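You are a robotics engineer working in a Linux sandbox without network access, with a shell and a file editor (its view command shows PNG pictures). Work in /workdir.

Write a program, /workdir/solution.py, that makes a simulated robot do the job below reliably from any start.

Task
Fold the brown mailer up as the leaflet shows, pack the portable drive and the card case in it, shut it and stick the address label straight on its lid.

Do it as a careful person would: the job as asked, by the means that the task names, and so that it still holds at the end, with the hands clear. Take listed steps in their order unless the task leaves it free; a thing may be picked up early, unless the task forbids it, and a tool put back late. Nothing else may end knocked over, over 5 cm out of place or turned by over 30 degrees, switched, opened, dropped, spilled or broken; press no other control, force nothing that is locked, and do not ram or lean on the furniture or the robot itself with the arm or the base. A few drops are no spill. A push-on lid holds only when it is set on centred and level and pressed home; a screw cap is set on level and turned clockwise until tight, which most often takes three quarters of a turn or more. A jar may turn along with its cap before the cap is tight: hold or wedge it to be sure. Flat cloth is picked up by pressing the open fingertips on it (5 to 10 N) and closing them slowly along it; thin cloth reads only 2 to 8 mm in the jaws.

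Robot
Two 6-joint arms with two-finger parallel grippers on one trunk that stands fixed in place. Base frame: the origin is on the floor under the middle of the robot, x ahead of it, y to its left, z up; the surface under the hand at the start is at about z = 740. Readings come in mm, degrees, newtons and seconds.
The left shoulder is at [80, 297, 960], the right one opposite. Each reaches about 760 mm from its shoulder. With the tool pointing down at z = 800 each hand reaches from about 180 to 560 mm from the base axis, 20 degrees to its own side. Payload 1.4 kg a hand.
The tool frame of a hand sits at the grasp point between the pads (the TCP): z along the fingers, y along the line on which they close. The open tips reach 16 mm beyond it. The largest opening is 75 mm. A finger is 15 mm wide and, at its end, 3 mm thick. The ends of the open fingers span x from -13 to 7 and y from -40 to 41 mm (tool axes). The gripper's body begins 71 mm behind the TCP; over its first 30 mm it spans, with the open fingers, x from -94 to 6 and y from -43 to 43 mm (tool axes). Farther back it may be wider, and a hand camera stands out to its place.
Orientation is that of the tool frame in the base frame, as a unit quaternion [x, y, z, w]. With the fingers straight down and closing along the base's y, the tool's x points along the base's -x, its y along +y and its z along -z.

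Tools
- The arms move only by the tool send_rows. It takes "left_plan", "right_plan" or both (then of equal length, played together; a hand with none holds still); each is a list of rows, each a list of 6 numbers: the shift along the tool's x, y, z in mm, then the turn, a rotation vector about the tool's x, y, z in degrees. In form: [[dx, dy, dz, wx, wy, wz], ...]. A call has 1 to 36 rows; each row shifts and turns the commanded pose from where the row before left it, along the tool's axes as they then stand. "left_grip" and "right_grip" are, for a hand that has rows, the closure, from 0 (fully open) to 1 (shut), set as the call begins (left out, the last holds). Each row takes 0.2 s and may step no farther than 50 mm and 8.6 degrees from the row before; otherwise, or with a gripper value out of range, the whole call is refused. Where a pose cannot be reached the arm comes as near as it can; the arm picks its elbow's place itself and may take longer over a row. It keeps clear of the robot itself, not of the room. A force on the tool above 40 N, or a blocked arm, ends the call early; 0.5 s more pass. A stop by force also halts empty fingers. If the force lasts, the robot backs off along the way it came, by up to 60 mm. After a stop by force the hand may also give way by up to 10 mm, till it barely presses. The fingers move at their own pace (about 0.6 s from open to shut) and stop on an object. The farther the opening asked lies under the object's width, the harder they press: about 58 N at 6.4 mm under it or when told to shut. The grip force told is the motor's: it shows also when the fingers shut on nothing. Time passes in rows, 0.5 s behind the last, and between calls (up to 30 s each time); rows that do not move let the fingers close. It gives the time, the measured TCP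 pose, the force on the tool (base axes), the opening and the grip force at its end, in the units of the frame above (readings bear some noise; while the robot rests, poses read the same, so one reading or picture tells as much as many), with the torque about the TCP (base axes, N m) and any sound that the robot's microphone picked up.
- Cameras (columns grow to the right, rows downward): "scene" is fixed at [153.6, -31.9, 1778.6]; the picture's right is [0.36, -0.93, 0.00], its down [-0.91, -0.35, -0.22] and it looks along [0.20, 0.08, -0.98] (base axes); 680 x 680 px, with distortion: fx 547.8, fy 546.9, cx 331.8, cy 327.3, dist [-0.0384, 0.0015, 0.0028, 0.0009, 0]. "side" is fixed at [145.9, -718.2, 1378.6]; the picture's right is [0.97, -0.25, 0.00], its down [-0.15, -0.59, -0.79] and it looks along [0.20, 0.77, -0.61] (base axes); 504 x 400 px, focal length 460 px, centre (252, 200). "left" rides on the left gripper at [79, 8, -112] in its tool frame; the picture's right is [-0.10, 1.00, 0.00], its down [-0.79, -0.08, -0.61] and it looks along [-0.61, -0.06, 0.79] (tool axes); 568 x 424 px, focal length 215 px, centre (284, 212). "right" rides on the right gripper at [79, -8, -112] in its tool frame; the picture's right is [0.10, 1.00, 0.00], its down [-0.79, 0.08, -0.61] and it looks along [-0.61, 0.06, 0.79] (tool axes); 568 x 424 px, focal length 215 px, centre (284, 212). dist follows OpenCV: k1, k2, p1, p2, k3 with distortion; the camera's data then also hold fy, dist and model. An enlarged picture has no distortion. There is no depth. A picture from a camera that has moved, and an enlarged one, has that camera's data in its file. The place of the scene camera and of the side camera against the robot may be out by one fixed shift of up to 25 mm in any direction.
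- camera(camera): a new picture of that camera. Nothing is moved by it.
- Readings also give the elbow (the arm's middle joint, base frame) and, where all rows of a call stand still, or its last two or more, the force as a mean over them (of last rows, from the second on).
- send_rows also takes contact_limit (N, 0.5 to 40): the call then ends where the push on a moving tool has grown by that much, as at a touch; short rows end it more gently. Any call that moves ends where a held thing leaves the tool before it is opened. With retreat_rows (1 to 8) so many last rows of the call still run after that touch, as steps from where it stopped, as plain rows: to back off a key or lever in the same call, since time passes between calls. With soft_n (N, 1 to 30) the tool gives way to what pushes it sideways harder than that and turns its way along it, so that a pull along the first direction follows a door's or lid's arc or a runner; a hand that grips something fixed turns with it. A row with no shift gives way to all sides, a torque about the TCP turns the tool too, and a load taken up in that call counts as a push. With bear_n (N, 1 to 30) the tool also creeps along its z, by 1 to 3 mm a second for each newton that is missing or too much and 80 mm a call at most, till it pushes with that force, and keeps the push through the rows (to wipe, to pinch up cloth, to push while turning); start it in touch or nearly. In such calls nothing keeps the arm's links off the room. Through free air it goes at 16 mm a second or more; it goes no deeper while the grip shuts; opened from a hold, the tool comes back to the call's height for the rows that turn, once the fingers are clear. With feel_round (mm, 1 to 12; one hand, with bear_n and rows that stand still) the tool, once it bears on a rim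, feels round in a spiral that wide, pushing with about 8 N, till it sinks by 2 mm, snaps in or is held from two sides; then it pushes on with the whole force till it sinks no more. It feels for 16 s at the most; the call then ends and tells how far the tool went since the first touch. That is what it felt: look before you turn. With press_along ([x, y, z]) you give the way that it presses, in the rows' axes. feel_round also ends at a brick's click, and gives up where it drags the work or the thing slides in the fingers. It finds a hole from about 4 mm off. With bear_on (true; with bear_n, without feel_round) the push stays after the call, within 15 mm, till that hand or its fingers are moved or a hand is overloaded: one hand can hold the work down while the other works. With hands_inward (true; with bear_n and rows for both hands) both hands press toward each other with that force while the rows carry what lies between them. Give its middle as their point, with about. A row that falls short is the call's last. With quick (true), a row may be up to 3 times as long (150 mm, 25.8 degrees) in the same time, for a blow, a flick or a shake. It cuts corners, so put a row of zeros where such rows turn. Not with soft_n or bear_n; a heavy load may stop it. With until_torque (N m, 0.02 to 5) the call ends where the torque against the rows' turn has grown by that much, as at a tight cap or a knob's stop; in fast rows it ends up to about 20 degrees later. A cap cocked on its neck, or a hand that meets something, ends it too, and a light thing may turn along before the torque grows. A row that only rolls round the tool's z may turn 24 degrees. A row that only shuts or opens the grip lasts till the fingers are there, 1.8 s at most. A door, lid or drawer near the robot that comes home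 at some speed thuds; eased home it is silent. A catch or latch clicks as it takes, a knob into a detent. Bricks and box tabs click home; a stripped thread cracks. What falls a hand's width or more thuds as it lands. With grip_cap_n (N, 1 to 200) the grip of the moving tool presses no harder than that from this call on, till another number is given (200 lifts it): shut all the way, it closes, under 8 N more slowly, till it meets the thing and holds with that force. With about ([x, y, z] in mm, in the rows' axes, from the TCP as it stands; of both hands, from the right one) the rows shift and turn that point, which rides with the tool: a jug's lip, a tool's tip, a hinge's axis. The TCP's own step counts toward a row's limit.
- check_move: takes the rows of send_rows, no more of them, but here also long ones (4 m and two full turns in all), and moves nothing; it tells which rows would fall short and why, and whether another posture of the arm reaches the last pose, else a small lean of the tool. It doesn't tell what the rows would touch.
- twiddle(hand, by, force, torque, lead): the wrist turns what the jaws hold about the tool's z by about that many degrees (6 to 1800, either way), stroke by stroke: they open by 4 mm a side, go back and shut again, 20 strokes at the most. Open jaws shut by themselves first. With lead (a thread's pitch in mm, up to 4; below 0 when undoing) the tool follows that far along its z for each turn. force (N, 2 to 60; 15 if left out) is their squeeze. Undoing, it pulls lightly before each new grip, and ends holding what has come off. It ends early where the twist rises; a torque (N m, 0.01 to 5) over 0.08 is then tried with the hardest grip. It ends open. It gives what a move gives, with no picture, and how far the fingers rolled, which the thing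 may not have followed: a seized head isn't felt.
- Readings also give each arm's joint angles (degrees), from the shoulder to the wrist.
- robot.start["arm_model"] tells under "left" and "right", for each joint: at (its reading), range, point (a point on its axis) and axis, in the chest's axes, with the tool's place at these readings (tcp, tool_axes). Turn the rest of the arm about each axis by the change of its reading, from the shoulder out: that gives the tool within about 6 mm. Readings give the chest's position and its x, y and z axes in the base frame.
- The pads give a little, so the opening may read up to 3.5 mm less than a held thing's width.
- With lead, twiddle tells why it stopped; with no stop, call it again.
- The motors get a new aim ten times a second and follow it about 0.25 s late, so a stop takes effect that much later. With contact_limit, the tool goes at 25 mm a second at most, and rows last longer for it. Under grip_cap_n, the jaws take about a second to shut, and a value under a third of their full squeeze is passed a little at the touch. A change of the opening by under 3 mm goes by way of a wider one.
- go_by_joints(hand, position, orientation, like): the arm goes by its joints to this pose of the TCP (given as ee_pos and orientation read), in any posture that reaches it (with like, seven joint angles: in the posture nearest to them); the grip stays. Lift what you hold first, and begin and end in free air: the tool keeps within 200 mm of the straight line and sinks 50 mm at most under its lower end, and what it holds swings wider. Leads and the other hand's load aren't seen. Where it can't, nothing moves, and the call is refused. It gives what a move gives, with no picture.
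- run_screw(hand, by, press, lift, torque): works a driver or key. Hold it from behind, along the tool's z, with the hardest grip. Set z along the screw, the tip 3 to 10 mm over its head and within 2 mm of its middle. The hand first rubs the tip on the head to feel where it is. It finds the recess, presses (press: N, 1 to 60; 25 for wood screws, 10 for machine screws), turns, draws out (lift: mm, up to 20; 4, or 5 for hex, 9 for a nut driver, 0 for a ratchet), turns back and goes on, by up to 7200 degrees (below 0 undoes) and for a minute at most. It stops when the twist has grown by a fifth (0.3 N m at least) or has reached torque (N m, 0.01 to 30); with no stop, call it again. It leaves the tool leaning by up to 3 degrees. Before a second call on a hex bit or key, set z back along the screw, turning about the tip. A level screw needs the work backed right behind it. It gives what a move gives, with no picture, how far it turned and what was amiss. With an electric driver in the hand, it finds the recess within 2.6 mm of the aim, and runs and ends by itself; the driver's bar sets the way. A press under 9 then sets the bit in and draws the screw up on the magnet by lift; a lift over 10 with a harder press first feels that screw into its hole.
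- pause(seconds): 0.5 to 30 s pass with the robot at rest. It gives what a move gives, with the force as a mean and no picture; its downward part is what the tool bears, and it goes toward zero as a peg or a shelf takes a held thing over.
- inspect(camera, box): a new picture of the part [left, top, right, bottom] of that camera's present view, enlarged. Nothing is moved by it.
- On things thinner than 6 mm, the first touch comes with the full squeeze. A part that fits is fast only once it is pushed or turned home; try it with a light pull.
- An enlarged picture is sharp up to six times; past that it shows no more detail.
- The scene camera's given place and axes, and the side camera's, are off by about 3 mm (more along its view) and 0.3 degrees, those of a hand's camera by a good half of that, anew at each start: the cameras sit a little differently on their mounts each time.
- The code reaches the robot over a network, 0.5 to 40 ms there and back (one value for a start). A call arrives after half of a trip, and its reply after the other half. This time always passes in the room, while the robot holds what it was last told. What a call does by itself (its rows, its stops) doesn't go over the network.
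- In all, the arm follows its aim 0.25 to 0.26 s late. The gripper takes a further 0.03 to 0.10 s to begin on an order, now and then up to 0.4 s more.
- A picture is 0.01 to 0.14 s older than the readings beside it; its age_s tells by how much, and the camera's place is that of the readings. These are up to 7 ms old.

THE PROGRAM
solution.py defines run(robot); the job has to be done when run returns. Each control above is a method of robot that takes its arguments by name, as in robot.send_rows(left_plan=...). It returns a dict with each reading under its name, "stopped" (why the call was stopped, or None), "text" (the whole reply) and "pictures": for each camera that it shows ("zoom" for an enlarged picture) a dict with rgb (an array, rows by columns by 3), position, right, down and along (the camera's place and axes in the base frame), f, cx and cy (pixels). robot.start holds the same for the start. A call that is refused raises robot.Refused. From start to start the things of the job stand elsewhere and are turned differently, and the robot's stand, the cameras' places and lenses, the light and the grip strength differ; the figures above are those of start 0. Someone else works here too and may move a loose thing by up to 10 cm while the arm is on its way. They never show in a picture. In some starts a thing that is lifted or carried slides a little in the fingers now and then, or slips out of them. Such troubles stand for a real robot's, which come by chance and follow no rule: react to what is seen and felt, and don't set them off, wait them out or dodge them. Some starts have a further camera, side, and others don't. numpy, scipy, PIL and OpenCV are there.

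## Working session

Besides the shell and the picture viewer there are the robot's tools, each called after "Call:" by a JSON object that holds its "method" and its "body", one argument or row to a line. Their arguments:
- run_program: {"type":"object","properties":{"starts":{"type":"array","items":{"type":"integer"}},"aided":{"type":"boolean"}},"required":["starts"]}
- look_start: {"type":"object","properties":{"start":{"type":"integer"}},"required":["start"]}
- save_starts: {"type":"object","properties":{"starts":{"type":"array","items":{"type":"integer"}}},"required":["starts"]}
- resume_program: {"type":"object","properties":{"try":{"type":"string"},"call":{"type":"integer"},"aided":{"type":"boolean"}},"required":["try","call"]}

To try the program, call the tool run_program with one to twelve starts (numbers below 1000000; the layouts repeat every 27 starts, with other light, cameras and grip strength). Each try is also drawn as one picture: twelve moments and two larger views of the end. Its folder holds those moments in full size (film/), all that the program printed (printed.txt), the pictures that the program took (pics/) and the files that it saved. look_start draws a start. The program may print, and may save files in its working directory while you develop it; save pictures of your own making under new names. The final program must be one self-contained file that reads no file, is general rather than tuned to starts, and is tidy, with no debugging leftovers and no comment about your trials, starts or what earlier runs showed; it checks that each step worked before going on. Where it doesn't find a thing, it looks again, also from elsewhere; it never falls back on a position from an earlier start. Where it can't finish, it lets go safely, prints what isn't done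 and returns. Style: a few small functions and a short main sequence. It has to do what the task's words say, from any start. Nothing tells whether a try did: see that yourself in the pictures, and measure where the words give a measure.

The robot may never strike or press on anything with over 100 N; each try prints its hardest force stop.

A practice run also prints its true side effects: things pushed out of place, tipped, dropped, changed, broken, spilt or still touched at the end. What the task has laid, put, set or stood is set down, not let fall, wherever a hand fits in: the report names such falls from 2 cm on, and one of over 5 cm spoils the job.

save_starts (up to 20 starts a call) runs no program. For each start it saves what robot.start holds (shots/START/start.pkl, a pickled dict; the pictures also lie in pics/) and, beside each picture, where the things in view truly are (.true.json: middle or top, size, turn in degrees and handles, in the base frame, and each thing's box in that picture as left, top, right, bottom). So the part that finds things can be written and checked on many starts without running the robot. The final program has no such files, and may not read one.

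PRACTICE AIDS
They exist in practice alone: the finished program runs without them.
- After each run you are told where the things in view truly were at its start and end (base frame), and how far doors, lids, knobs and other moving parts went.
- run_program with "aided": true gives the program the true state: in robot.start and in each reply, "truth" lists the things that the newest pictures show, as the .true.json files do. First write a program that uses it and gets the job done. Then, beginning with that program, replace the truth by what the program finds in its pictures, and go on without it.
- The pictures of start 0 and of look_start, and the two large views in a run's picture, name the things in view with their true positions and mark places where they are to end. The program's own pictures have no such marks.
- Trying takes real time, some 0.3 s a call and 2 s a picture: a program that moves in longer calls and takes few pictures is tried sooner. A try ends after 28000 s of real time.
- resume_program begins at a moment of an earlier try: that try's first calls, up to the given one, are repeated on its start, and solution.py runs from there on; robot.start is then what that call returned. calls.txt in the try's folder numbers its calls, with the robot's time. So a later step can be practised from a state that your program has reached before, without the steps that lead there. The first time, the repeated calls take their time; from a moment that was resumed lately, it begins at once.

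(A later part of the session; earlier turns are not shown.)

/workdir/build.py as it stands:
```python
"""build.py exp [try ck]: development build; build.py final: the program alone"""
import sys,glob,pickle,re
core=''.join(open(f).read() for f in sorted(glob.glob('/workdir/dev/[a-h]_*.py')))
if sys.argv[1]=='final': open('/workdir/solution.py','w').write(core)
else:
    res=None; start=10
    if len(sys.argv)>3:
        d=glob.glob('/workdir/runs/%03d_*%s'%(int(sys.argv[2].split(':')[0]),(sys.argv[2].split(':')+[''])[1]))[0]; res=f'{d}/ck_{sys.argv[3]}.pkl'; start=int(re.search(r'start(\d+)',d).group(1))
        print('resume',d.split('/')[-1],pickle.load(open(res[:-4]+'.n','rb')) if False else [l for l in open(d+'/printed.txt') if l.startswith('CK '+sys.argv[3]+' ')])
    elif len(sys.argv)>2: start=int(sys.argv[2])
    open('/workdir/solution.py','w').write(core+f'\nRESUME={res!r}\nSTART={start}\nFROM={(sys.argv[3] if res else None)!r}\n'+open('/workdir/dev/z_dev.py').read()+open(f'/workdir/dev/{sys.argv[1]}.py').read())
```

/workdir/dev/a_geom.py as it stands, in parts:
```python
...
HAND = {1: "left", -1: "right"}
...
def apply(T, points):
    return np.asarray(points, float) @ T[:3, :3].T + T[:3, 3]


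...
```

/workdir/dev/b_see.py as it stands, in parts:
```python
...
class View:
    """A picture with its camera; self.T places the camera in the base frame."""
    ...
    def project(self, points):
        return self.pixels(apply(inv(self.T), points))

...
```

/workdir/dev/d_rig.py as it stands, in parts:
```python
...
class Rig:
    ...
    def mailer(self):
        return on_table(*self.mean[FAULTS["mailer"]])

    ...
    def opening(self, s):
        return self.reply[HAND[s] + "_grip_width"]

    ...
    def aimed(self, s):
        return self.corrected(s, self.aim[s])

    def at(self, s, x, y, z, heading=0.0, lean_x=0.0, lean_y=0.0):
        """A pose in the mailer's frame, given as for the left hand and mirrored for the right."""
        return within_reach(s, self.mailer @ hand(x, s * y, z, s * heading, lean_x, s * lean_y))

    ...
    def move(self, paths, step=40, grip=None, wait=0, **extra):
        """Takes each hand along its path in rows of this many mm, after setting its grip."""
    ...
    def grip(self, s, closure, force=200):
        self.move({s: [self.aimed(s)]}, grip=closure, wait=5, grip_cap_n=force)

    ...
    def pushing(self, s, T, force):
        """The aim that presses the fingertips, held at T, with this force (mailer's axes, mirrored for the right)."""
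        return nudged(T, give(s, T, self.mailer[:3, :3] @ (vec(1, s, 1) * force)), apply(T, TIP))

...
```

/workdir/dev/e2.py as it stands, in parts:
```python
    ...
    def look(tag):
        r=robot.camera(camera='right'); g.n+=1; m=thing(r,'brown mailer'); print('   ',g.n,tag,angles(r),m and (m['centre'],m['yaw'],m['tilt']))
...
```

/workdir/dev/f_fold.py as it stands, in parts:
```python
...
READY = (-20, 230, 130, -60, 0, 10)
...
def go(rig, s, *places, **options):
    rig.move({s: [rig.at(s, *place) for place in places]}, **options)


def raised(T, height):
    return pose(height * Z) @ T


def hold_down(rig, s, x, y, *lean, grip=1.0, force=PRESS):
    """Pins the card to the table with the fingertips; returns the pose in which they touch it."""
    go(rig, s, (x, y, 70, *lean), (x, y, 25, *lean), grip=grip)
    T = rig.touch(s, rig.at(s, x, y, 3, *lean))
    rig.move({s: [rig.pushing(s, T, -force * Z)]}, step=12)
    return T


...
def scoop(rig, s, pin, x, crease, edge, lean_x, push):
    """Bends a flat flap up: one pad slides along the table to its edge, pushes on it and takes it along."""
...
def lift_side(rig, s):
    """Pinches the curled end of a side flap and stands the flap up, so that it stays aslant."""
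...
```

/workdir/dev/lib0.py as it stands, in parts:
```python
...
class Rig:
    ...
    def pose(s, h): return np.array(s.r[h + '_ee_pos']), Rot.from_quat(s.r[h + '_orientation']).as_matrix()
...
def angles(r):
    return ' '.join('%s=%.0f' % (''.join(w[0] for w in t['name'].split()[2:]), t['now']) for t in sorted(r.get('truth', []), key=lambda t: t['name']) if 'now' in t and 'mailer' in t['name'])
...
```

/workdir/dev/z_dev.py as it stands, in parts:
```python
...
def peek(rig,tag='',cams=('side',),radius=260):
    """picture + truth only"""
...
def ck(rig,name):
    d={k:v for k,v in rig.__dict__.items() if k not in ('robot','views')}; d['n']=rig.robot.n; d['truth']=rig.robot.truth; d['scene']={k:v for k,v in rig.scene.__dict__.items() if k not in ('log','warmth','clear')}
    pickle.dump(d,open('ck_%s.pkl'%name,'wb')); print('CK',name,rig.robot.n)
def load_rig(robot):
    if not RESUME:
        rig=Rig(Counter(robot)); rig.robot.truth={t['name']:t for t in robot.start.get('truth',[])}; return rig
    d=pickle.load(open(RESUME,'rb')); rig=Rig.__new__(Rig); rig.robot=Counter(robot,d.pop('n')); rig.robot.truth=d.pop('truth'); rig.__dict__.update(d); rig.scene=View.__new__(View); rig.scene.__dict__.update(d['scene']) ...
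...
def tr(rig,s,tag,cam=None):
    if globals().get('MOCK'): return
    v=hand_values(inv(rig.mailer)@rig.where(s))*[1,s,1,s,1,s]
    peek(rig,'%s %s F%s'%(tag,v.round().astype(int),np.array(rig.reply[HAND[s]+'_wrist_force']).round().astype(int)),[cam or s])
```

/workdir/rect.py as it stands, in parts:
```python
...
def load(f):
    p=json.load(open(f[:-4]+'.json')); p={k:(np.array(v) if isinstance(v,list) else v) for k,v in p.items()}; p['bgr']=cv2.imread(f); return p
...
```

```bash
cd /workdir; for f in x3 x4 x7 x8 x9 y1 mock; do echo "#### $f"; cat dev/$f.py; done; cat p.sh v.py; cat dev/design.py; ls runs | tail -5
```

```text
#### x3
def behind(rig,s,t,r,v,ly=45,n=0):
    return rig.pushing(s,rig.at(s,DEPTH+r*cosd(t),v,r*sind(t),0,min(t/5-8,8),ly),(-n*sind(t),0,n*cosd(t)))
def run(robot):
    rig=load_rig(robot); s=1
    pin=hold_down(rig,-s,-95,30,-90,0,15,force=16)
    pinch_wing(rig,s)
    carry_wing(rig,s,(10,0,36,20),(30,0,33,10),(62,0,30,-10)); tr(rig,s,'tip','side')
    carry_wing(rig,s,(45,0,32,4),(28,0,35,16),step=20); let_up(rig,-s,pin)
    carry_wing(rig,s,(14,0,36,16),(0,3,38,16),step=20)
    rig.look([-s,'scene'],moved=8,bent=['front','back','lid',('wing',s)],guesses=({'front':25,'back':3,('wing',s):36},)); ck(rig,'tipped')
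    pin=hold_down(rig,-s,0,50,-90,-18,25,force=18)
    UP=((0,15,34,15),(0,30,32,8),(0,45,28,-2),(0,60,22,-15),(0,75,12,-27),(0,90,0,-37),(0,105,-10,-38))
    carry_wing(rig,s,*UP); tr(rig,s,'up','side')
    carry_wing(rig,s,(0,85,0,-35),(0,65,5,-22),(0,50,10,-10),step=20); leave_wing(rig,s); let_up(rig,-s,pin)
    rig.look([s,-s,'scene'],bent=['back','lid',('wing',s)],guesses=({'back':45,('wing',s):10},)); ck(rig,'back1')
    pin=hold_down(rig,-s,0,185,-90,0,35,grip=0)
    rig.move({s:[behind(rig,s,22,135,190,57),behind(rig,s,22,135,68,57)]},grip=1); tr(rig,s,'under','side')
    for w in ((50,128,68,55),(70,114,66,50),(90,98,65,45),(105,80,63,45),(120,62,62,45,3),(135,52,60,42,5),(150,52,60,40,9),(165,52,60,38,12),(175,52,60,38,12)):
        rig.move({s:[behind(rig,s,*w)]},step=8); tr(rig,s,str(w[0]),'side')
    rig.move({s:[behind(rig,s,t,r,60) for t,r in ((150,52),(120,55),(90,65),(60,75))]},step=10); rig.move({s:[behind(rig,s,60,75,200)]})
    let_up(rig,-s,pin)
    rig.look([s,-s,'scene'],bent=['back','lid',('back ear',1),('back ear',-1)],guesses=({'back':82},)); ck(rig,'back2')
    peek(rig,'end',['sidez'])
#### x4
def run(robot):
    rig=load_rig(robot); s=1
    pin=hold_down(rig,-s,-10,80,-120,-20,40,force=16)
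    UP=((0,15,34,15),(0,30,32,8),(0,45,28,-2),(0,60,22,-15),(0,75,12,-27),(0,90,0,-37),(0,105,-10,-38))
    carry_wing(rig,s,*UP); tr(rig,s,'up','side')
    carry_wing(rig,s,(0,85,0,-35),(0,65,5,-22),(0,50,10,-10),step=20); let_up(rig,-s,pin); tr(rig,s,'relaxed','side'); ck(rig,'relaxed')
    pin=hold_down(rig,-s,0,195,-90,0,35,grip=0)
    carry_wing(rig,s,(0,65,5,-22),(0,85,0,-35))
    for st in ((0,105,-10,-38),(0,120,-15,-38),(0,135,-22,-38),(0,150,-30,-40),(0,160,-30,-34)):
        carry_wing(rig,s,st); tr(rig,s,str(st[1]),'side')
    ck(rig,'over')
    carry_wing(rig,s,(0,150,-30,-40),(0,135,-22,-38),(0,120,-15,-38),(0,105,-10,-38),(0,90,0,-38),(0,78,5,-30),step=20); tr(rig,s,'back','side')
    leave_wing(rig,s); let_up(rig,-s,pin)
    rig.look([s,-s,'scene'],moved=8,bent=['back','lid',('wing',s)],guesses=({'back':72,('wing',s):0},)); ck(rig,'back2')
    peek(rig,'end',['sidez'])
#### x7
def side(s,outer,rolled): return folded({('outer',s):outer,('top',s):rolled/2,('inner',s):rolled/2})['inner',s]
def raise_side(rig, s, pin):
    def pinch(outer,rolled):
        return rig.mailer@side(s,outer,rolled)@pose((0,218*s,HALF),turn(Z*20*s)@turn(-X*90*s)@DOWN)
    for k in range(3):
        scoop(rig,s,pin,0,165,228.3,-20,13); tr(rig,s,'scooped')
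        if globals().get('MOCK') or rig.angles['top',s]+rig.angles['inner',s]>14: break
    else: return
    T=pinch(0,36)@pose((0,4*s,0)); beside=pose(rig.mailer[:3,1]*35*s)@T
    rig.move({s:[raised(beside,50),beside]}); rig.move({s:[T]},step=10); tr(rig,s,'astride'); rig.move({s:[pinch(5,33)]},grip=1,grip_cap_n=15,wait=6); tr(rig,s,'pinched w%.1f'%rig.opening(s))
    for a in ((20,33),(45,25),(65,18),(85,12),(100,10)): rig.move({s:[pinch(*a)]},step=12); tr(rig,s,str(a))
    rig.move({s:[pinch(70,20),pinch(48,25)]},step=12); rig.grip(s,0.6); rig.move({s:[rig.aimed(s)@pose((0,0,-60))]})
def roll(rig,s):
    def finger(outer,th,w,ly,push=0):
        T=side(s,outer,th)
        p=apply(T,(0,s*216,HALF-2.5))*[1,s,1]
        return rig.pushing(s,rig.at(s,*p,0,-25,ly),T[:3,2]*[1,s,1]*push)@pose((0,s*(w/2+1.25),0))
    T=finger(36,22,70,30)
    rig.move({s:[raised(pose(rig.mailer[:3,1]*25*s)@T,70),T]},grip=1-70/75,grip_cap_n=200); tr(rig,s,'beside')
    for a in ((46,30,70,30),(65,38,70,22),(85,45,70,15,1),(92,60,70,15,2),(92,75,68,15,2),(92,90,62,12,2),(90,105,57,10),(90,120,52,8),(90,135,44,5),(90,150,34,3),(90,165,22,1),(90,180,10,0)):
        rig.move({s:[finger(*a)]},step=10,grip=1-a[2]/75,grip_cap_n=200); tr(rig,s,str(a[1]),s)
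    rig.grip(s,1); tr(rig,s,'squeezed w%.1f'%rig.opening(s)); ck(rig,'squeezed')
    rig.grip(s,0.6); rig.move({s:[rig.aimed(s)@pose((0,0,-90))]})
def run(robot):
    rig=load_rig(robot); s=1
    go(rig,s,READY); go(rig,-s,(-30,150,130,0,-25,25))
    pin=hold_down(rig,-s,0,45,0,-28,25)
    rig.look([s,'scene'])
    raise_side(rig,s,pin)
    rig.look([s,'scene'],bent=[('outer',s),('top',s),('inner',s)],guesses=({('outer',s):45,('top',s):15,('inner',s):15},{})); ck(rig,'raised')
    if rig.angles['outer',s]<15: return
    roll(rig,s)
    rig.look([s,'scene'],bent=['front','back'],guesses=({('outer',s):90,('top',s):90,('inner',s):90,('front ear',s):90,('back ear',s):90,'front':85,'back':85},)); ck(rig,'rolled')
    peek(rig,'end',['sidez'])
#### x8
ROLL=((170,88,30,62),(120,112,30,62),(80,110,30,62),(60,92,30,62),(69,80,31,46,3),(67,70,22,42,4),(68,62,16,39,5),(71,54,11,35,6),(74,46,7,30,6),(80,38,3,23,6),(87,30,0,14,6))
def roll(rig,s):
    def finger(y,z,lean,w,f=0): return rig.pushing(s,rig.at(s,0,y,z,0,-25,lean)@pose((0,s*w/2,0)),(0,f/5,-f))
    T=finger(195,80,30,62)
    rig.move({s:[raised(pose(rig.mailer[:3,1]*15*s)@T,70),T]},grip=1-62/75,grip_cap_n=200)
    rig.move({s:[finger(*a) for a in ROLL[:4]]},step=10); tr(rig,s,'4')
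    for a in ROLL[4:]:
        rig.move({s:[finger(*a)]},step=5,grip=1-a[3]/75,grip_cap_n=200); tr(rig,s,str(a[:2]),s)
        if rig.reply[HAND[s]+'_wrist_force'][2]>22: return
    rig.grip(s,1); tr(rig,s,'squeezed w%.1f'%rig.opening(s)); ck(rig,'squeezed')
    rig.move({s:[raised(rig.aimed(s),-6)]},step=2); tr(rig,s,'down')
    rig.grip(s,0.6); rig.move({s:[rig.aimed(s)@pose((0,0,-90))]})
def run(robot):
    rig=load_rig(robot); s=1
    roll(rig,s)
    peek(rig,'end',['sidez',s])
#### x9
def run(robot):
    rig=load_rig(robot); s=1
    tr(rig,s,'over','side')
    rig.reply=rig.robot.pause(seconds=30); tr(rig,s,'held','side')
    carry_wing(rig,s,(0,150,-30,-40),(0,135,-22,-38),(0,120,-15,-38),(0,105,-10,-38),(0,98,-5,-38),step=20); tr(rig,s,'back','side')
    leave_wing(rig,s); tr(rig,s,'left','side')
    rig.reply=rig.robot.pause(seconds=30); tr(rig,s,'later','side')
    print({k:round(v['now'],1) for k,v in rig.robot.truth.items() if 'now' in v})
#### y1
def see(rig,s,tag,**guess):
    g={{'fe':('front ear',s),'be':('back ear',s),'wing':('wing',s),'outer':('outer',s),'inner':('inner',s),'top':('top',s)}.get(k,k):v for k,v in guess.items()}
    rig.look([s,'scene'],moved=4,bent=list(g),guesses=(g,{}),tag=tag); ck(rig,tag)
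def run(robot):
    rig=load_rig(robot); s=1
    pin=pin_side(rig,-s); set_back(rig,s); go(rig,s,READY); see(rig,s,'back',back=88,lid=4,wing=2)
    turn_ear(rig,s,'back ear',135); see(rig,s,'be1',be=78,back=88)
    let_up(rig,-s,pin); s=-1; go(rig,s,READY); pin=pin_side(rig,-s)
    turn_ear(rig,s,'back ear',135); see(rig,s,'be2',be=78,back=88)
    go(rig,s,READY); set_front(rig,s); see(rig,s,'front',front=87)
    turn_ear(rig,s,'front ear',135); see(rig,s,'fe2',fe=78,front=87)
    let_up(rig,-s,pin); s=1; go(rig,s,READY); pin=pin_side(rig,-s)
    turn_ear(rig,s,'front ear',135); see(rig,s,'fe1',fe=78,front=87)
    let_up(rig,-s,pin); peek(rig,'end',['sidez']); ck(rig,'ears')
#### mock
"""kinematic dry run of solution.py: catches python errors, joint limits and near misses"""
import sys,pickle,numpy as np,os,copy
src=open('/workdir/solution.py').read(); G={}; os.makedirs('/tmp/mock',exist_ok=True); os.chdir('/tmp/mock'); exec(compile(src,'solution.py','exec'),G); globals().update({k:v for k,v in G.items() if not k.startswith('__')})
exec(open('/workdir/dev/util.py').read())
class Mock:
    class Refused(Exception): pass
    def __init__(m):
        m.start=pickle.load(open(f'/workdir/shots/{START}/start.pkl','rb')); m.start['truth']=list(shot_truth(START)[1].values())
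        m.r=dict(pickle.load(open(RESUME,'rb'))['reply'] if RESUME else m.start); m.r['text']=''; m.r.pop('pictures',None); m.t=0
        m.T={s:pose(m.r[h+'_ee_pos'],Rotation.from_quat(m.r[h+'_orientation']).as_matrix()) for s,h in HAND.items()}; m.n=0
    def out(m):
        for s,h in HAND.items(): m.r[h+'_ee_pos']=m.T[s][:3,3].tolist(); m.r[h+'_orientation']=Rotation.from_matrix(m.T[s][:3,:3]).as_quat().tolist()
        return dict(m.r)
    def send_rows(m,**k):
        from scipy.spatial import cKDTree
        n=max(len(v) for a,v in k.items() if a.endswith('plan')); assert n<=36; m.t+=n*.2+.5; m.n+=1; worst={}
        for i in range(n):
            for s,h in HAND.items():
                if h+'_grip' in k: m.r[h+'_grip_width']=75*(1-k[h+'_grip'])
                if h+'_plan' in k:
                    r=np.array(k[h+'_plan'][i]); assert np.linalg.norm(r[:3])<=50 and np.linalg.norm(r[3:])<=8.6,r
                    m.T[s]=m.T[s]@pose(r[:3],turn(r[3:]))
            C={s:cloud(s,m.T[s],m.r[HAND[s]+'_grip_width']) for s in HAND}
            d={'hands':cKDTree(C[1]).query(C[-1],distance_upper_bound=60)[0].min()}
            for s in HAND:
                P=C[s][:NH[s]]; d['slab'+HAND[s][0]]=np.linalg.norm(np.maximum(np.c_[P[:,0]-150,abs(P[:,1])-400,P[:,2]-897],0),axis=1).min(); d['room'+HAND[s][0]]=joint_room(s,[m.T[s]])[0]*2
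                far=np.linalg.norm(P-m.T[s][:3,3],axis=1)>60; d['table'+HAND[s][0]]=P[far,2].min()-740
            for a,v in d.items(): worst[a]=min(worst.get(a,1e9),v)
        bad={a:round(v) for a,v in worst.items() if v<14}
        if bad: print('  NEAR',sys._getframe(3).f_code.co_name,sys._getframe(3).f_lineno,bad)
        return m.out()
    def camera(m,camera): m.n+=1; return {'pictures':{camera:m.start['pictures'].get(camera,m.start['pictures']['scene'])},'text':''}
    def inspect(m,camera,box): m.n+=1; return {'pictures':{'zoom':m.start['pictures']['scene']},'text':''}
    def pause(m,seconds): m.t+=seconds; return m.out()
d=open('/workdir/dev/design.py').read(); exec(d[d.index('from scipy.spatial import ConvexHull'):d.index('FIELD={}')]); NH={}
def cloud(s,T,w):
    P=apply(T,hand_cloud(s,int(round(w/15))*15)[::4]); NH[s]=len(P); F=joint_frames(s,T)
    return np.vstack([P,link_cloud(s,T)[::3]])
def fake_look(rig,cameras,*a,guesses=({},),**k): rig.angles.update(guesses[0]); rig.views=[]; return 1.0
G['Rig'].touch=lambda rig,s,T,*a,**k:(rig.move({s:[T]}),T)[1]; G['Rig'].look=fake_look; G['peek']=lambda *a,**k:None; G['say']=lambda *a,**k:None; G['MOCK']=True
m=Mock(); G['run'](m); print('mock ok: %.0f s, %d calls'%(m.t,m.n))
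#!/bin/bash
# p.sh RUN[:start] from to
r=${1%%:*}; s=""; [[ $1 == *:* ]] && s=${1##*:}
cat runs/$(printf %03d $r)_start*$s/printed.txt | grep -v "^CK" | sed -n "${2:-1},${3:-200}p" | cut -c1-${4:-190}
"""v.py run pattern cols scale: montage of a run's saved pictures"""
import sys,glob,cv2,numpy as np
d=sorted(glob.glob('/workdir/runs/%03d_*%s'%(int(sys.argv[1].split(':')[0]),(sys.argv[1].split(':')+[''])[1])))[0]
fs=sum([sorted(glob.glob(d+'/'+p+'.jpg')) for p in sys.argv[2].split(',')],[]); cols=int(sys.argv[3]); W=int(sys.argv[4]); ims=[]
for f in fs:
    i=cv2.imread(f); i=cv2.resize(i,None,fx=W/i.shape[1],fy=W/i.shape[1],interpolation=cv2.INTER_AREA); cv2.putText(i,f.split('/')[-1][:-4],(3,14),0,0.45,(0,255,255),1); ims.append(i)
rows=[ims[k:k+cols] for k in range(0,len(ims),cols)]
M=np.vstack([np.hstack([np.pad(i,((0,max(j.shape[0] for j in r)-i.shape[0]),(0,0),(0,0))) for i in r]+[np.zeros((max(j.shape[0] for j in r),W*(cols-len(r)),3),np.uint8)]) for r in rows])
cv2.imwrite('/workdir/m.png',M)
import glob
for f in sorted(glob.glob('/workdir/dev/[a-h]_*.py'))+['/workdir/dev/util.py']: exec(open(f).read())
from scipy.spatial import ConvexHull
def surface(part,sp):
    H=ConvexHull(part+np.random.default_rng(0).normal(0,1e-3,part.shape)); out=[]
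    for a,b,c in part[H.simplices]:
        n=int(max(np.linalg.norm(a-b),np.linalg.norm(a-c),np.linalg.norm(b-c))/sp)+1
        out+=[a+(b-a)*i/n+(c-a)*j/n for i in range(n+1) for j in range(n+1-i)]
    out=np.array(out); _,k=np.unique((out/sp).round(),axis=0,return_index=True); return out[k]
_c={}
def hand_cloud(s,w):
    if (s,w) not in _c:
        T=hand(400,0,800); P=[apply(inv(T),p) for p in arm_parts(s,T,w)[:8]]
        _c[s,w]=np.vstack([surface(p,sp) for p,sp in zip(P,(4,9,4,9,12,16,10,9))])
    return _c[s,w]
_L=[(i,surface(p,14)) for i,p in LINKS[1:]]
def link_cloud(s,T):
    F=joint_frames(s,T); return np.vstack([apply(F[i],c) for i,c in _L])
FIELD={}
for n,p in PANELS.items():
    m=np.ones((900,900),np.uint8); cv2.fillPoly(m,[(p[3][:,:2]+400).round().astype(np.int32)],0); FIELD[n]=cv2.distanceTransform(m,cv2.DIST_L2,5)
def panel_dist(P,angles,names=None):
    poses=folded(angles); out={}
    for n in names or PANELS:
        q=apply(inv(poses[n]),P); i=np.clip(q[...,:2]+400.5,0,899).astype(int)
        out[n]=np.hypot(FIELD[n][i[...,1],i[...,0]],q[...,2]-HALF)-HALF
    return out
def clearance(s,T,B,angles,w=0,tip=20):
    """clearances of the hand (tool pose T, world) apart from its last `tip` mm"""
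    C=hand_cloud(s,w); C=C[C[:,2]<16-tip]; P=apply(T,C); Q=apply(inv(B),P)
    d={k:v.min() for k,v in panel_dist(Q,angles).items()}; d['table']=Q[:,2].min()
    L=apply(inv(B),link_cloud(s,T)); k,v=min(((k,v.min()) for k,v in panel_dist(L,angles).items()),key=lambda kv:kv[1]); d['arm:'+nm(k)]=v
    d['slab']=np.linalg.norm(np.maximum(P-[150,400,897],0),axis=1).min()
    return d
def render(B,angles,hands,eye,look,f=700,size=(480,400),extra=()):
    z=unit(vec(*look)-eye); x=unit(np.cross(z,Z)); R=np.stack([x,np.cross(z,x),z],1); Ci=inv(B@pose(eye,R))
    W,H=size; im=np.full((H,W,3),235,np.uint8); zb=np.full((H,W),1e9); tris=[]
    poses=folded(angles)
    for n,p in PANELS.items(): tris.append((apply(B@poses[n],p[3]),(60,130,190)))
    parts=[(p,(90,90,90) if s>0 else (130,90,70)) for s,T,w in hands for p in arm_parts(s,T,w)]+[(p,(60,60,200)) for p in extra]
    for p,col in parts:
        for t in p[ConvexHull(p+np.random.default_rng(0).normal(0,1e-3,p.shape)).simplices]: tris.append((t,col))
    yy,xx=np.mgrid[:H,:W]; ray=np.stack([(xx-W/2)/f,(yy-H/2)/f,xx*0+1],-1)
    for t,col in tris:
        q=apply(Ci,t)
        if q[:,2].min()<30: continue
        n=unit(np.cross(q,np.roll(q,-1,0)).sum(0)); px=(q[:,:2]/q[:,2:]*f+[W/2,H/2]).astype(np.int32)
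        m=np.zeros((H,W),np.uint8); cv2.fillPoly(m,[px],1)
        if len(t)>3: cv2.polylines(m,[px],True,2)
        k=m>0; d=(n@q[0])/(ray[k]@n+1e-9); d=np.clip(d,q[:,2].min(),q[:,2].max()); ok=d<zb[k]; idx=tuple(a[ok] for a in np.nonzero(k))
        zb[idx]=d[ok]; im[idx]=np.clip(np.array(col)*(0.6+0.7*abs(n@unit(vec(.3,.6,.7))))*np.where(m[idx]==2,0.4,1)[:,None],0,255)
    return im
def search(s,B,way,w=0,tip=20,alist=range(-150,91,15),leanmax=60,want=12,prefer=None,other=None,ignore=()):
    """way: list of (tip xyz, angles); Viterbi over orientations"""
    O=np.array([(a,lx,ly) for a in alist for lx in range(-60,61,10) for ly in range(-60,61,10) if np.hypot(lx,ly)<=leanmax],float)
    R=np.array([hand(0,0,0,s*a,lx,s*ly) for a,lx,ly in O]); C=hand_cloud(s,w); C=C[C[:,2]<16-tip][::3]; costs=[]
    for k,(p,ang) in enumerate(way):
        T=R.copy(); T[:,:3,3]+=vec(*p)*[1,s,1]; room=joint_room(s,B@T); ok=room>3
        Q=C@T[ok,:3,:3].transpose(0,2,1)+T[ok,None,:3,3]
        d=np.min([v.min(1) for n,v in panel_dist(Q,ang).items() if n not in ignore]+[Q[...,2].min(1)],0)
        Lq=np.array([apply(inv(B),link_cloud(s,t)[::7]) for t in B@T[ok]]); d=np.minimum(d,np.min([v.min(1) for v in panel_dist(Lq,ang).values()],0)-6)
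        P=apply(B,Q); d=np.minimum(d,np.linalg.norm(np.maximum(P-[150,400,897],0),axis=2).min(1)-10)
        if other is not None:
            from scipy.spatial import cKDTree
            d=np.minimum(d,cKDTree(other).query(P[:,::3],distance_upper_bound=40)[0].min(1)-10)
        c=np.full(len(O),1e4); c[ok]=np.maximum(want-d,0)**2*2+np.maximum(15-room[ok],0)**2*.5+np.hypot(O[ok,1],O[ok,2])*.05+(d<0)*200
        if prefer: c+=prefer(k,O)
        costs.append(c)
    D=((O[:,None]-O[None])**2).sum(2)*0.01; tot=costs[0]; back=[]
    for c in costs[1:]: M=tot[None]+D; back.append(M.argmin(1)); tot=c+M.min(1)
    i=[tot.argmin()]
    for b in back[::-1]: i.append(b[i[-1]])
    res=[np.r_[p,O[j]] for (p,_),j in zip(way,i[::-1])]
    show(s,B,res,[a for _,a in way],w,tip); return res
def mh(s,v): return hand(*(np.array(v,float)*[1,s,1,s,1,s]))
def nm(k): return k if isinstance(k,str) else ''.join(w[0] for w in k[0].split())+('L' if k[1]>0 else 'R')
def show(s,B,vals,angs,w=0,tip=20):
    for v,ang in zip(vals,angs):
        T=B@mh(s,v); d=clearance(s,T,B,ang,w,tip); k=sorted(d,key=d.get)[:3]
        print(np.round(v).astype(int),'room %.0f'%joint_room(s,[T])[0],joints_for(s,T[None])[0].round().astype(int),' '.join('%s %.0f'%(nm(n),d[n]) for n in k))
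from scipy.spatial import cKDTree
def body(s,T,w=0): return np.vstack([apply(T,hand_cloud(s,w)[::2]),link_cloud(s,T)[::2]])
def best_pins(s,B,work,angs,places,heads=(-120,-90,-60,-30,0,30,60),lxs=(-30,-15,0,15),lys=(0,15,30,45),w=0,n=8,ww=0):
    """pins for hand s against the other hand's poses (world)"""
    tree=cKDTree(np.vstack([body(-s,T,ww) for T in work])); out=[]
    for p,a,lx,ly in product(places,heads,lxs,lys):
        T=B@mh(s,(*p,a,lx,ly)); r=room(s,[T])[0]
        if r<8: continue
        c=min((min(clearance(s,T,B,ang,w,tip=35).items(),key=lambda kv:kv[1])[::-1] for ang in angs),key=lambda c:c[0])
        if c[0]<8: continue
        d=tree.query(body(s,T,w),distance_upper_bound=80)[0].min()
        out.append((round(min(d,c[0]*1.5,80)),round(min(d,80)),round(c[0]),nm(c[1]),round(r),p,a,lx,ly))
    for o in sorted(out,reverse=True)[:n]: print(o)
054_start10
055_start10
056_start10
057_start10
058_start10
```

```bash
cd /workdir; cat > dev/y2.py <<'E'
ROLL=((170,88,30,62),(120,112,30,62),(80,110,30,62),(60,92,30,62),(69,80,31,46,3),(67,70,22,42,4),(68,62,16,39,5),(71,54,11,35,6),(74,46,7,30,6),(80,38,3,23,6),(87,30,0,14,6))
def roll(rig,s):
    def finger(y,z,lean,w,f=0): return rig.pushing(s,rig.at(s,0,y,z,0,-25,lean)@pose((0,s*w/2,0)),(0,f/5,-f))
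    T=finger(195,80,30,62)
    rig.move({s:[raised(pose(rig.mailer[:3,1]*15*s)@T,70),T]},grip=1-62/75,grip_cap_n=200)
    rig.move({s:[finger(*a) for a in ROLL[:4]]},step=10); tr(rig,s,'4'); ck(rig,'four')
    for a in ROLL[4:]:
        rig.move({s:[finger(*a)]},step=5,grip=1-a[3]/75,grip_cap_n=200); tr(rig,s,str(a[:2]),s)
        if rig.reply[HAND[s]+'_wrist_force'][2]>22: ck(rig,'jam'); return
    rig.grip(s,1); tr(rig,s,'squeezed w%.1f'%rig.opening(s)); ck(rig,'squeezed')
    rig.move({s:[raised(rig.aimed(s),-6)]},step=2); tr(rig,s,'down')
    rig.grip(s,0.6); rig.move({s:[rig.aimed(s)@pose((0,0,-90))]})
def run(robot):
    rig=load_rig(robot); s=1
    go(rig,s,READY); go(rig,-s,(-30,150,130,0,-25,25))
    pin=hold_down(rig,-s,0,45,0,-28,25)
    rig.look([s,'scene'])
    for k in range(3):
        scoop(rig,s,pin,0,165,228.3,-20,13); tr(rig,s,'scooped')
        if globals().get('MOCK') or rig.angles['top',s]+rig.angles['inner',s]>14: break
    else: return
    lift_side(rig,s)
    rig.look([s,'scene'],bent=[('outer',s),('top',s),('inner',s)],guesses=({('outer',s):45,('top',s):15,('inner',s):15},{})); ck(rig,'raised')
    if rig.angles['outer',s]<15: return
    roll(rig,s)
    peek(rig,'end',['sidez',s])
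E
python3 build.py y2 58 ears; python3 dev/mock.py
```

```text
resume 058_start10 ['CK ears 149\n']
CK raised 166
CK four 168
CK squeezed 176
mock ok: 56 s, 30 calls
```

Call:
{"method": "resume_program", "body": {
  "try": "058_start10",
  "call": 149,
  "aided": true
}}

```text
start 10: the program ran to its end; ended at 415 s after 56 calls; force stops 0; side effects: rp box is still touched; rp box right front ear is still touched; picture: runs/059_start10/film.png
truly, at the start (base frame, mm): brown mailer middle [397.0, -44.0, 741.0], turned -90.0 degrees; portable drive middle [362.0, 283.0, 749.0], turned -15.0 degrees; brown mailer inside top [401.0, -44.0, 743.0], turned -90.0 degrees; card case middle [584.0, 210.0, 748.0], turned 147.0 degrees; address label middle [527.0, -394.0, 815.0], turned -88.0 degrees; brown mailer right front ear middle [304.0, -166.0, 741.0], turned to -0.0 degrees (shut 90.0, open 0.0); brown mailer front wall middle [304.0, -44.0, 741.0], turned to 0.0 degrees (shut 90.0, open 0.0); brown mailer right outer wall middle [396.0, -174.0, 741.0], turned to 0.0 degrees (shut 90.0, open 0.0); brown mailer right wall top middle [396.0, -209.0, 741.0], turned to 0.0 degrees (shut 90.0, open 0.0); brown mailer right inner wall middle [395.0, -243.0, 741.0], turned to 0.0 degrees (shut 90.0, open 0.0); brown mailer right back ear middle [488.0, -167.0, 741.0], turned to 0.0 degrees (shut 90.0, open 0.0); brown mailer back wall middle [490.0, -45.0, 741.0], turned to -0.0 degrees (shut 90.0, open 0.0); brown mailer left front ear middle [306.0, 79.0, 741.0], turned to -0.0 degrees (shut 90.0, open 0.0); brown mailer left outer wall middle [397.0, 86.0, 741.0], turned to 0.0 degrees (shut 90.0, open 0.0); brown mailer left wall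 top middle [397.0, 121.0, 741.0], turned to 0.0 degrees (shut 90.0, open 0.0); brown mailer right lid wing middle [581.0, -156.0, 741.0], turned to 0.0 degrees (shut 90.0, open 0.0)
truly, at the end (base frame, mm): brown mailer middle [413.0, -57.0, 741.0], turned -94.0 degrees; portable drive middle [362.0, 283.0, 749.0], turned -15.0 degrees; brown mailer inside top [417.0, -57.0, 743.0], turned -94.0 degrees; card case middle [584.0, 210.0, 748.0], turned 147.0 degrees; address label middle [527.0, -394.0, 815.0], turned -88.0 degrees; brown mailer right front ear middle [367.0, -157.0, 775.0], turned to 72.0 degrees (shut 90.0, open 0.0); brown mailer left inner wall middle [420.0, 55.0, 813.0], turned to 71.2 degrees (shut 90.0, open 0.0); brown mailer right back ear middle [445.0, -159.0, 775.0], turned to 79.9 degrees (shut 90.0, open 0.0); brown mailer left front ear middle [380.0, 44.0, 775.0], turned to 82.7 degrees (shut 90.0, open 0.0); brown mailer front wall middle [347.0, -53.0, 772.0], turned to 82.0 degrees (shut 90.0, open 0.0); brown mailer right outer wall middle [405.0, -187.0, 742.0], turned to 0.1 degrees (shut 90.0, open 0.0); brown mailer left wall top middle [421.0, 81.0, 794.0], turned to 28.2 degrees (shut 90.0, open 0.0); brown mailer back wall middle [479.0, -61.0, 773.0], turned to 82.0 degrees (shut 90.0, open 0.0); brown mailer left outer wall middle [420.0, 61.0, 766.0], turned to 51.2 degrees (shut 90.0, open 0.0); brown mailer right wall top middle [403.0, -221.0, 742.0], turned to -0.4 degrees (shut 90.0, open 0.0); brown mailer left back ear middle [458.0, 39.0, 775.0], turned to 81.9 degrees (shut 90.0, open 0.0)
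truly, parts that move: brown mailer right front ear turns from 90 (shut) to 0 (open) degrees: -0 at the start, -22.8 to 134.3 on the way, 72 at the end; brown mailer front wall turns from 90 (shut) to 0 (open) degrees: 0 at the start, 0 to 146.1 on the way, 82 at the end; brown mailer right outer wall turns from 90 (shut) to 0 (open) degrees: 0 at the start, -2.3 to 0.6 on the way, 0.1 at the end; brown mailer right wall top turns from 90 (shut) to 0 (open) degrees: 0 at the start, -0.6 to 0.7 on the way, -0.4 at the end; brown mailer right inner wall turns from 90 (shut) to 0 (open) degrees: 0 at the start, 0 to 1.2 on the way, 0.4 at the end; brown mailer right back ear turns from 90 (shut) to 0 (open) degrees: 0 at the start, -17.2 to 135.3 on the way, 79.9 at the end; brown mailer back wall turns from 90 (shut) to 0 (open) degrees: -0 at the start, -0 to 82.5 on the way, 82 at the end; brown mailer left front ear turns from 90 (shut) to 0 (open) degrees: -0 at the start, -22.8 to 138.8 on the way, 82.7 at the end
161 look q0.83 box 411 -58 -3 err -1 -1 1 front=81 back=80 lid=7 feL=83 beL=82/? feR=80/72 beR=80
172 scooped [ -3 230  92   0 -20  14] F[-1  0 -2]  box 411 -58 -3 err -2 -1 1 iL=15 feR=72
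180 look q0.83 box 411 -58 -3 err -2 -1 1 front=82 back=79 lid=7/? feL=83 beL=82/? wL=3 oL=40 tL=8/1 iL=11/16 feR=72 beR=80
CK raised 180
183 4 [  1  89  76   0 -25  30] F[-2  3  1]  box 411 -58 -3 err -2 -1 1 feL=96 beL=94 oL=91 tL=22 iL=39
CK four 183
185 (69, 80) [  3  87  70   0 -26  32] F[ 0 -1  4]  box 411 -58 -3 err -2 -1 1 feL=90 beL=90 iL=51
187 (67, 70) [  1  87  61   0 -25  22] F[-1  0  2]  box 411 -58 -3 err -2 -1 1 oL=87 iL=76
189 (68, 62) [  0  90  54   0 -25  15] F[0 1 3]  box 411 -58 -3 err -2 -1 1 oL=84 iL=96
191 (71, 54) [  0  88  50   0 -25  11] F[ 0 -2  4]  box 411 -58 -3 err -2 -1 1 oL=86 tL=19 iL=106
193 (74, 46) [ -2  90  41   0 -25   7] F[0 0 2]  box 411 -58 -3 err -2 -1 1 oL=90 iL=126
195 (80, 38) [ -1  90  37   0 -25   3] F[ 0 -1  7]  box 411 -58 -3 err -2 -1 1 tL=24
197 (87, 30) [ -2  95  33   0 -25   0] F[-4  1 18]  box 411 -58 -3 err -2 -1 1 tL=41 iL=125
199 squeezed w8.1 [ -1  97  32   0 -25  -1] F[-2  2 14]  box 411 -58 -3 err -2 -1 1 tL=56 iL=123
CK squeezed 199
201 down [ -2  98  29   0 -25  -1] F[-6  2 28]  box 411 -58 -3 err -2 -1 1 
205 end  box 411 -58 -3 err -2 -1 1 feL=83 beL=82 oL=51 tL=28 iL=71
```

```bash
cd /workdir; ls runs/059_start10; python3 v.py 59 'r19*,r20*' 3 520
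```

```text
calls.txt
ck_four.pkl
ck_raised.pkl
ck_squeezed.pkl
film
film.png
o161_1.jpg
o161_scene.jpg
o180_1.jpg
o180_scene.jpg
pics
printed.txt
r161_1.jpg
r161_scene.jpg
r172_1.jpg
r180_1.jpg
r180_scene.jpg
r183_1.jpg
r185_1.jpg
r187_1.jpg
r189_1.jpg
r191_1.jpg
r193_1.jpg
r195_1.jpg
r197_1.jpg
r199_1.jpg
r201_1.jpg
r204_sidez.jpg
r205_1.jpg
solution.py
```

View /workdir/m.png

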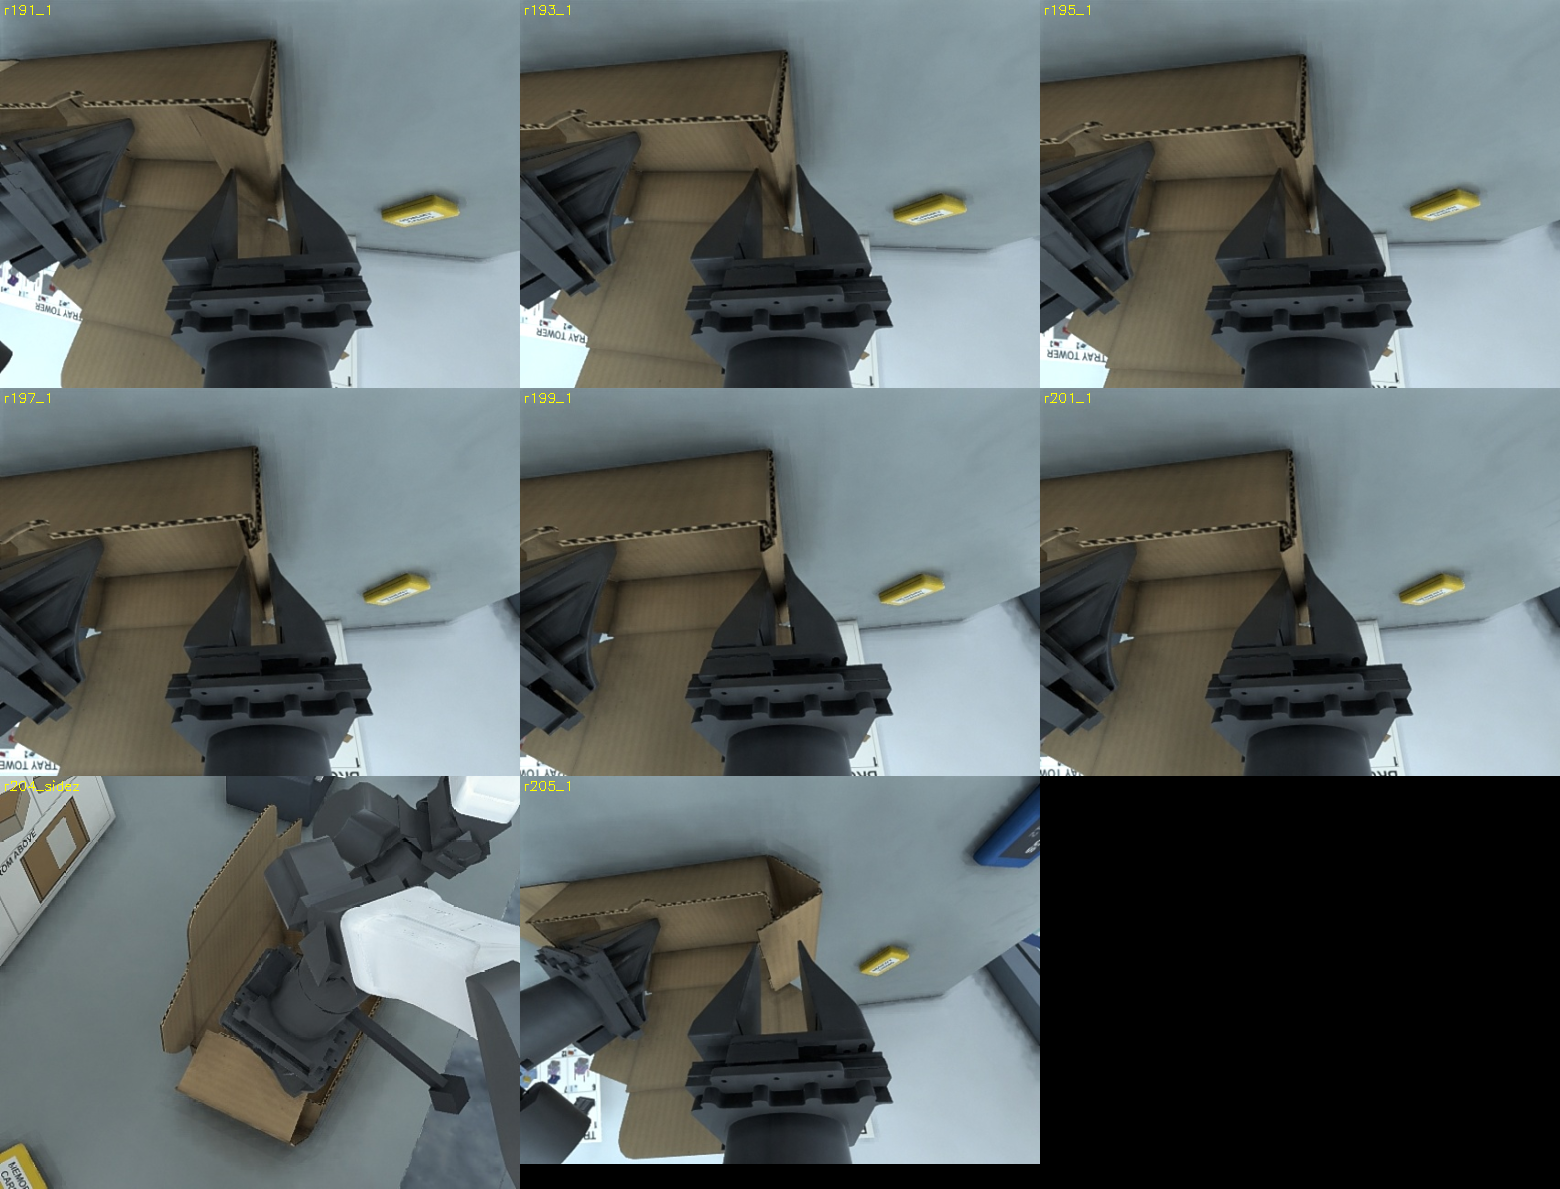

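```bash
cd /workdir; for r in 53 54 55 56; do echo "== $r"; ./p.sh $r | grep -E "tL|iL" | sed -E 's/box [-0-9 ]+err [-0-9 ]+//' | cut -c1-130 | tail -16; done
```

```text
== 53
202 scooped [ -1 228  93   0 -20  14] F[ 0  0 -1]  true 408 -59 741 -4 t0 feL=80/82 iL=-0/18
207 pinched w2.0 [  5 194  30  10 -23  50] F[2 0 0]  true 408 -59 741 -4 t0 oL=0/4 tL=0/6 iL=18/28
211 (45, 25) [  4 160  81   3 -21  19] F[-3  1 -1]  true 408 -58 741 -4 t0 oL=17/40 iL=29/25
213 (65, 18) [  5 134  98   1 -20   6] F[-3  2  0]  true 408 -58 741 -4 t0 oL=40/59 tL=5/4 iL=25/21
215 (85, 12) [  5 105 105  -2 -20  -8] F[-2  4 -1]  true 408 -58 741 -4 t0 feL=82/86 oL=59/77 iL=21/19
222 look[1, 'scene'] q0.86 box[407 -59  -4] true 408 -58 741 -4 t0 front=78/78 back=65/65 lid=6/? feL=90/82 beL=90/? wL=21/21 oL=4
224 beside [  3 210  68   0 -25  30] F[ 0 -1  2]  true 409 -58 741 -4 t0 feL=90/82 beL=90/85 oL=40/41 tL=10/1 iL=12/19
228 38 [  2 151  97   0 -25  22] F[1 1 0]  true 409 -58 741 -4 t0 feL=82/85 oL=50/72 iL=19/21
230 45 [  1 108  98   0 -25  15] F[-1  2  0]  true 409 -58 741 -4 t0 feL=85/91 beL=85/92 oL=72/91 tL=2/7 iL=21/29
232 60 [  0  89  83   0 -25  14] F[-2  4  1]  true 409 -58 741 -4 t0 feL=91/112 beL=92/101 oL=91/95 tL=7/15 iL=29/44
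234 75 [  1  83  73   0 -25  14] F[0 2 2]  true 409 -58 741 -4 t0 feL=112/118 beL=101/104 tL=15/22 iL=44/52
236 90 [  1  77  62   0 -25  12] F[-2  3  4]  true 409 -58 741 -4 t0 feL=118/113 tL=22/24 iL=52/68
238 105 [  1  74  56   0 -25  11] F[-1  1  4]  true 409 -58 741 -4 t0 feL=113/108 beL=103/101 tL=24/22 iL=68/80
240 120 [  2  70  50   0 -25  10] F[-4  5 16]  true 409 -58 741 -4 t0 feL=108/114 tL=22/16 iL=80/89
242 135 [  1  71  45  -1 -25   8] F[-7 11 28]  true 409 -58 741 -4 t0 feL=114/112 tL=16/12 iL=89/96
== 54
225 52 [  2 121  99   0 -25  15] F[-3  2  0]  true 409 -58 741 -4 t0 beL=90/88 oL=40/87 tL=10/4 iL=12/25
227 66 [  1 100  87   0 -25  15] F[-1  3  1]  true 409 -58 741 -4 t0 feL=89/105 beL=88/98 oL=87/93 tL=4/11 iL=25/38
229 80 [  1  91  75   0 -25  14] F[-2  3  3]  true 409 -58 741 -4 t0 feL=105/114 beL=98/102 tL=11/20 iL=38/47
231 95 [  2  86  65   0 -25  12] F[-3  3  4]  true 409 -58 741 -4 t0 feL=114/117 beL=102/106 tL=20/35 iL=47/52
233 110 [  2  81  57   0 -25  11] F[-1  1  7]  true 409 -58 741 -4 t0 feL=117/128 beL=106/108 oL=95/97 tL=35/25 iL=52/73
235 125 [  4  73  52   0 -26  11] F[-4  6 18]  true 409 -58 741 -4 t0 tL=25/20 iL=73/79
== 55
225 4 [  2  87  78   0 -25  30] F[-2  2  2]  true 409 -58 741 -4 t0 feL=90/109 beL=90/100 oL=40/94 tL=10/14 iL=12/42
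227 (55, 83) [  2  79  69   0 -25  31] F[1 1 3]  true 409 -58 741 -4 t0 feL=109/117 beL=100/103 tL=14/20 iL=42/50
229 (64, 81) [  3  79  72   0 -25  34] F[ 1 -1  2]  true 409 -58 741 -4 t0 feL=117/104 beL=103/99 oL=95/93 iL=50/52
231 (63, 70) [  2  78  64   0 -25  23] F[-2  2  3]  true 409 -58 741 -4 t0 feL=104/107 beL=99/101 tL=18/22 iL=52/65
233 (65, 59) [  2  78  59   0 -25  16] F[-3  3  6]  true 409 -58 741 -4 t0 feL=107/111 tL=22/20 iL=65/82
235 (70, 48) [  1  79  57   0 -25  10] F[-6  7 24]  true 409 -58 741 -4 t0 feL=111/114 tL=20/14 iL=82/92
== 56
225 4 [  2  87  78   0 -25  30] F[-2  2  2]  true 409 -58 741 -4 t0 feL=90/107 beL=90/99 oL=40/94 tL=10/14 iL=12/42
227 (69, 80) [  3  86  70   0 -26  32] F[ 1 -1  4]  true 409 -58 741 -4 t0 feL=107/90 beL=99/91 oL=94/90 iL=42/62
229 (67, 70) [  1  87  61   0 -25  22] F[0 0 3]  true 409 -58 741 -4 t0 beL=91/88 oL=90/87 iL=62/88
231 (68, 62) [  1  83  59   0 -25  17] F[-1  1  7]  true 409 -58 741 -4 t0 feL=89/95 beL=88/98 oL=87/91 tL=13/9 iL=88/93
233 (71, 54) [  1  79  56  -1 -25  14] F[-4  3 15]  true 409 -58 741 -4 t0 feL=95/119 beL=98/104 oL=91/96 tL=9/4 iL=93/99
235 (74, 46) [ -1  78  54  -1 -25  11] F[-6  6 27]  true 409 -58 741 -4 t0 tL=4/2 iL=99/101
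```

```bash
cd /workdir; cat > t.py <<'E'
exec(open('dev/design.py').read())
import pickle
st=pickle.load(open('shots/10/start.pkl','rb')); v=View(st['pictures']['left'])
T=pose(st['left_ee_pos'],Rotation.from_quat(st['left_orientation']).as_matrix())
im=cv2.resize(v.rgb[...,::-1],None,fx=3,fy=3,interpolation=cv2.INTER_CUBIC); im=np.clip(im*1.8,0,255).astype(np.uint8)
for x in (6,-4,-14,-24,-44):
    p=(v.project(apply(T,[(x,-15,-71),(x,0,-71)]))+.5)*3; cv2.line(im,tuple(p[0].astype(int)),tuple(p[1].astype(int)),(0,255,0),1); cv2.putText(im,str(x),tuple(p[1].astype(int)),0,.4,(0,255,255))
cv2.imwrite('m.png',im[450:1272,350:1400])
E
python3 t.py
```

```text
(no output)
```

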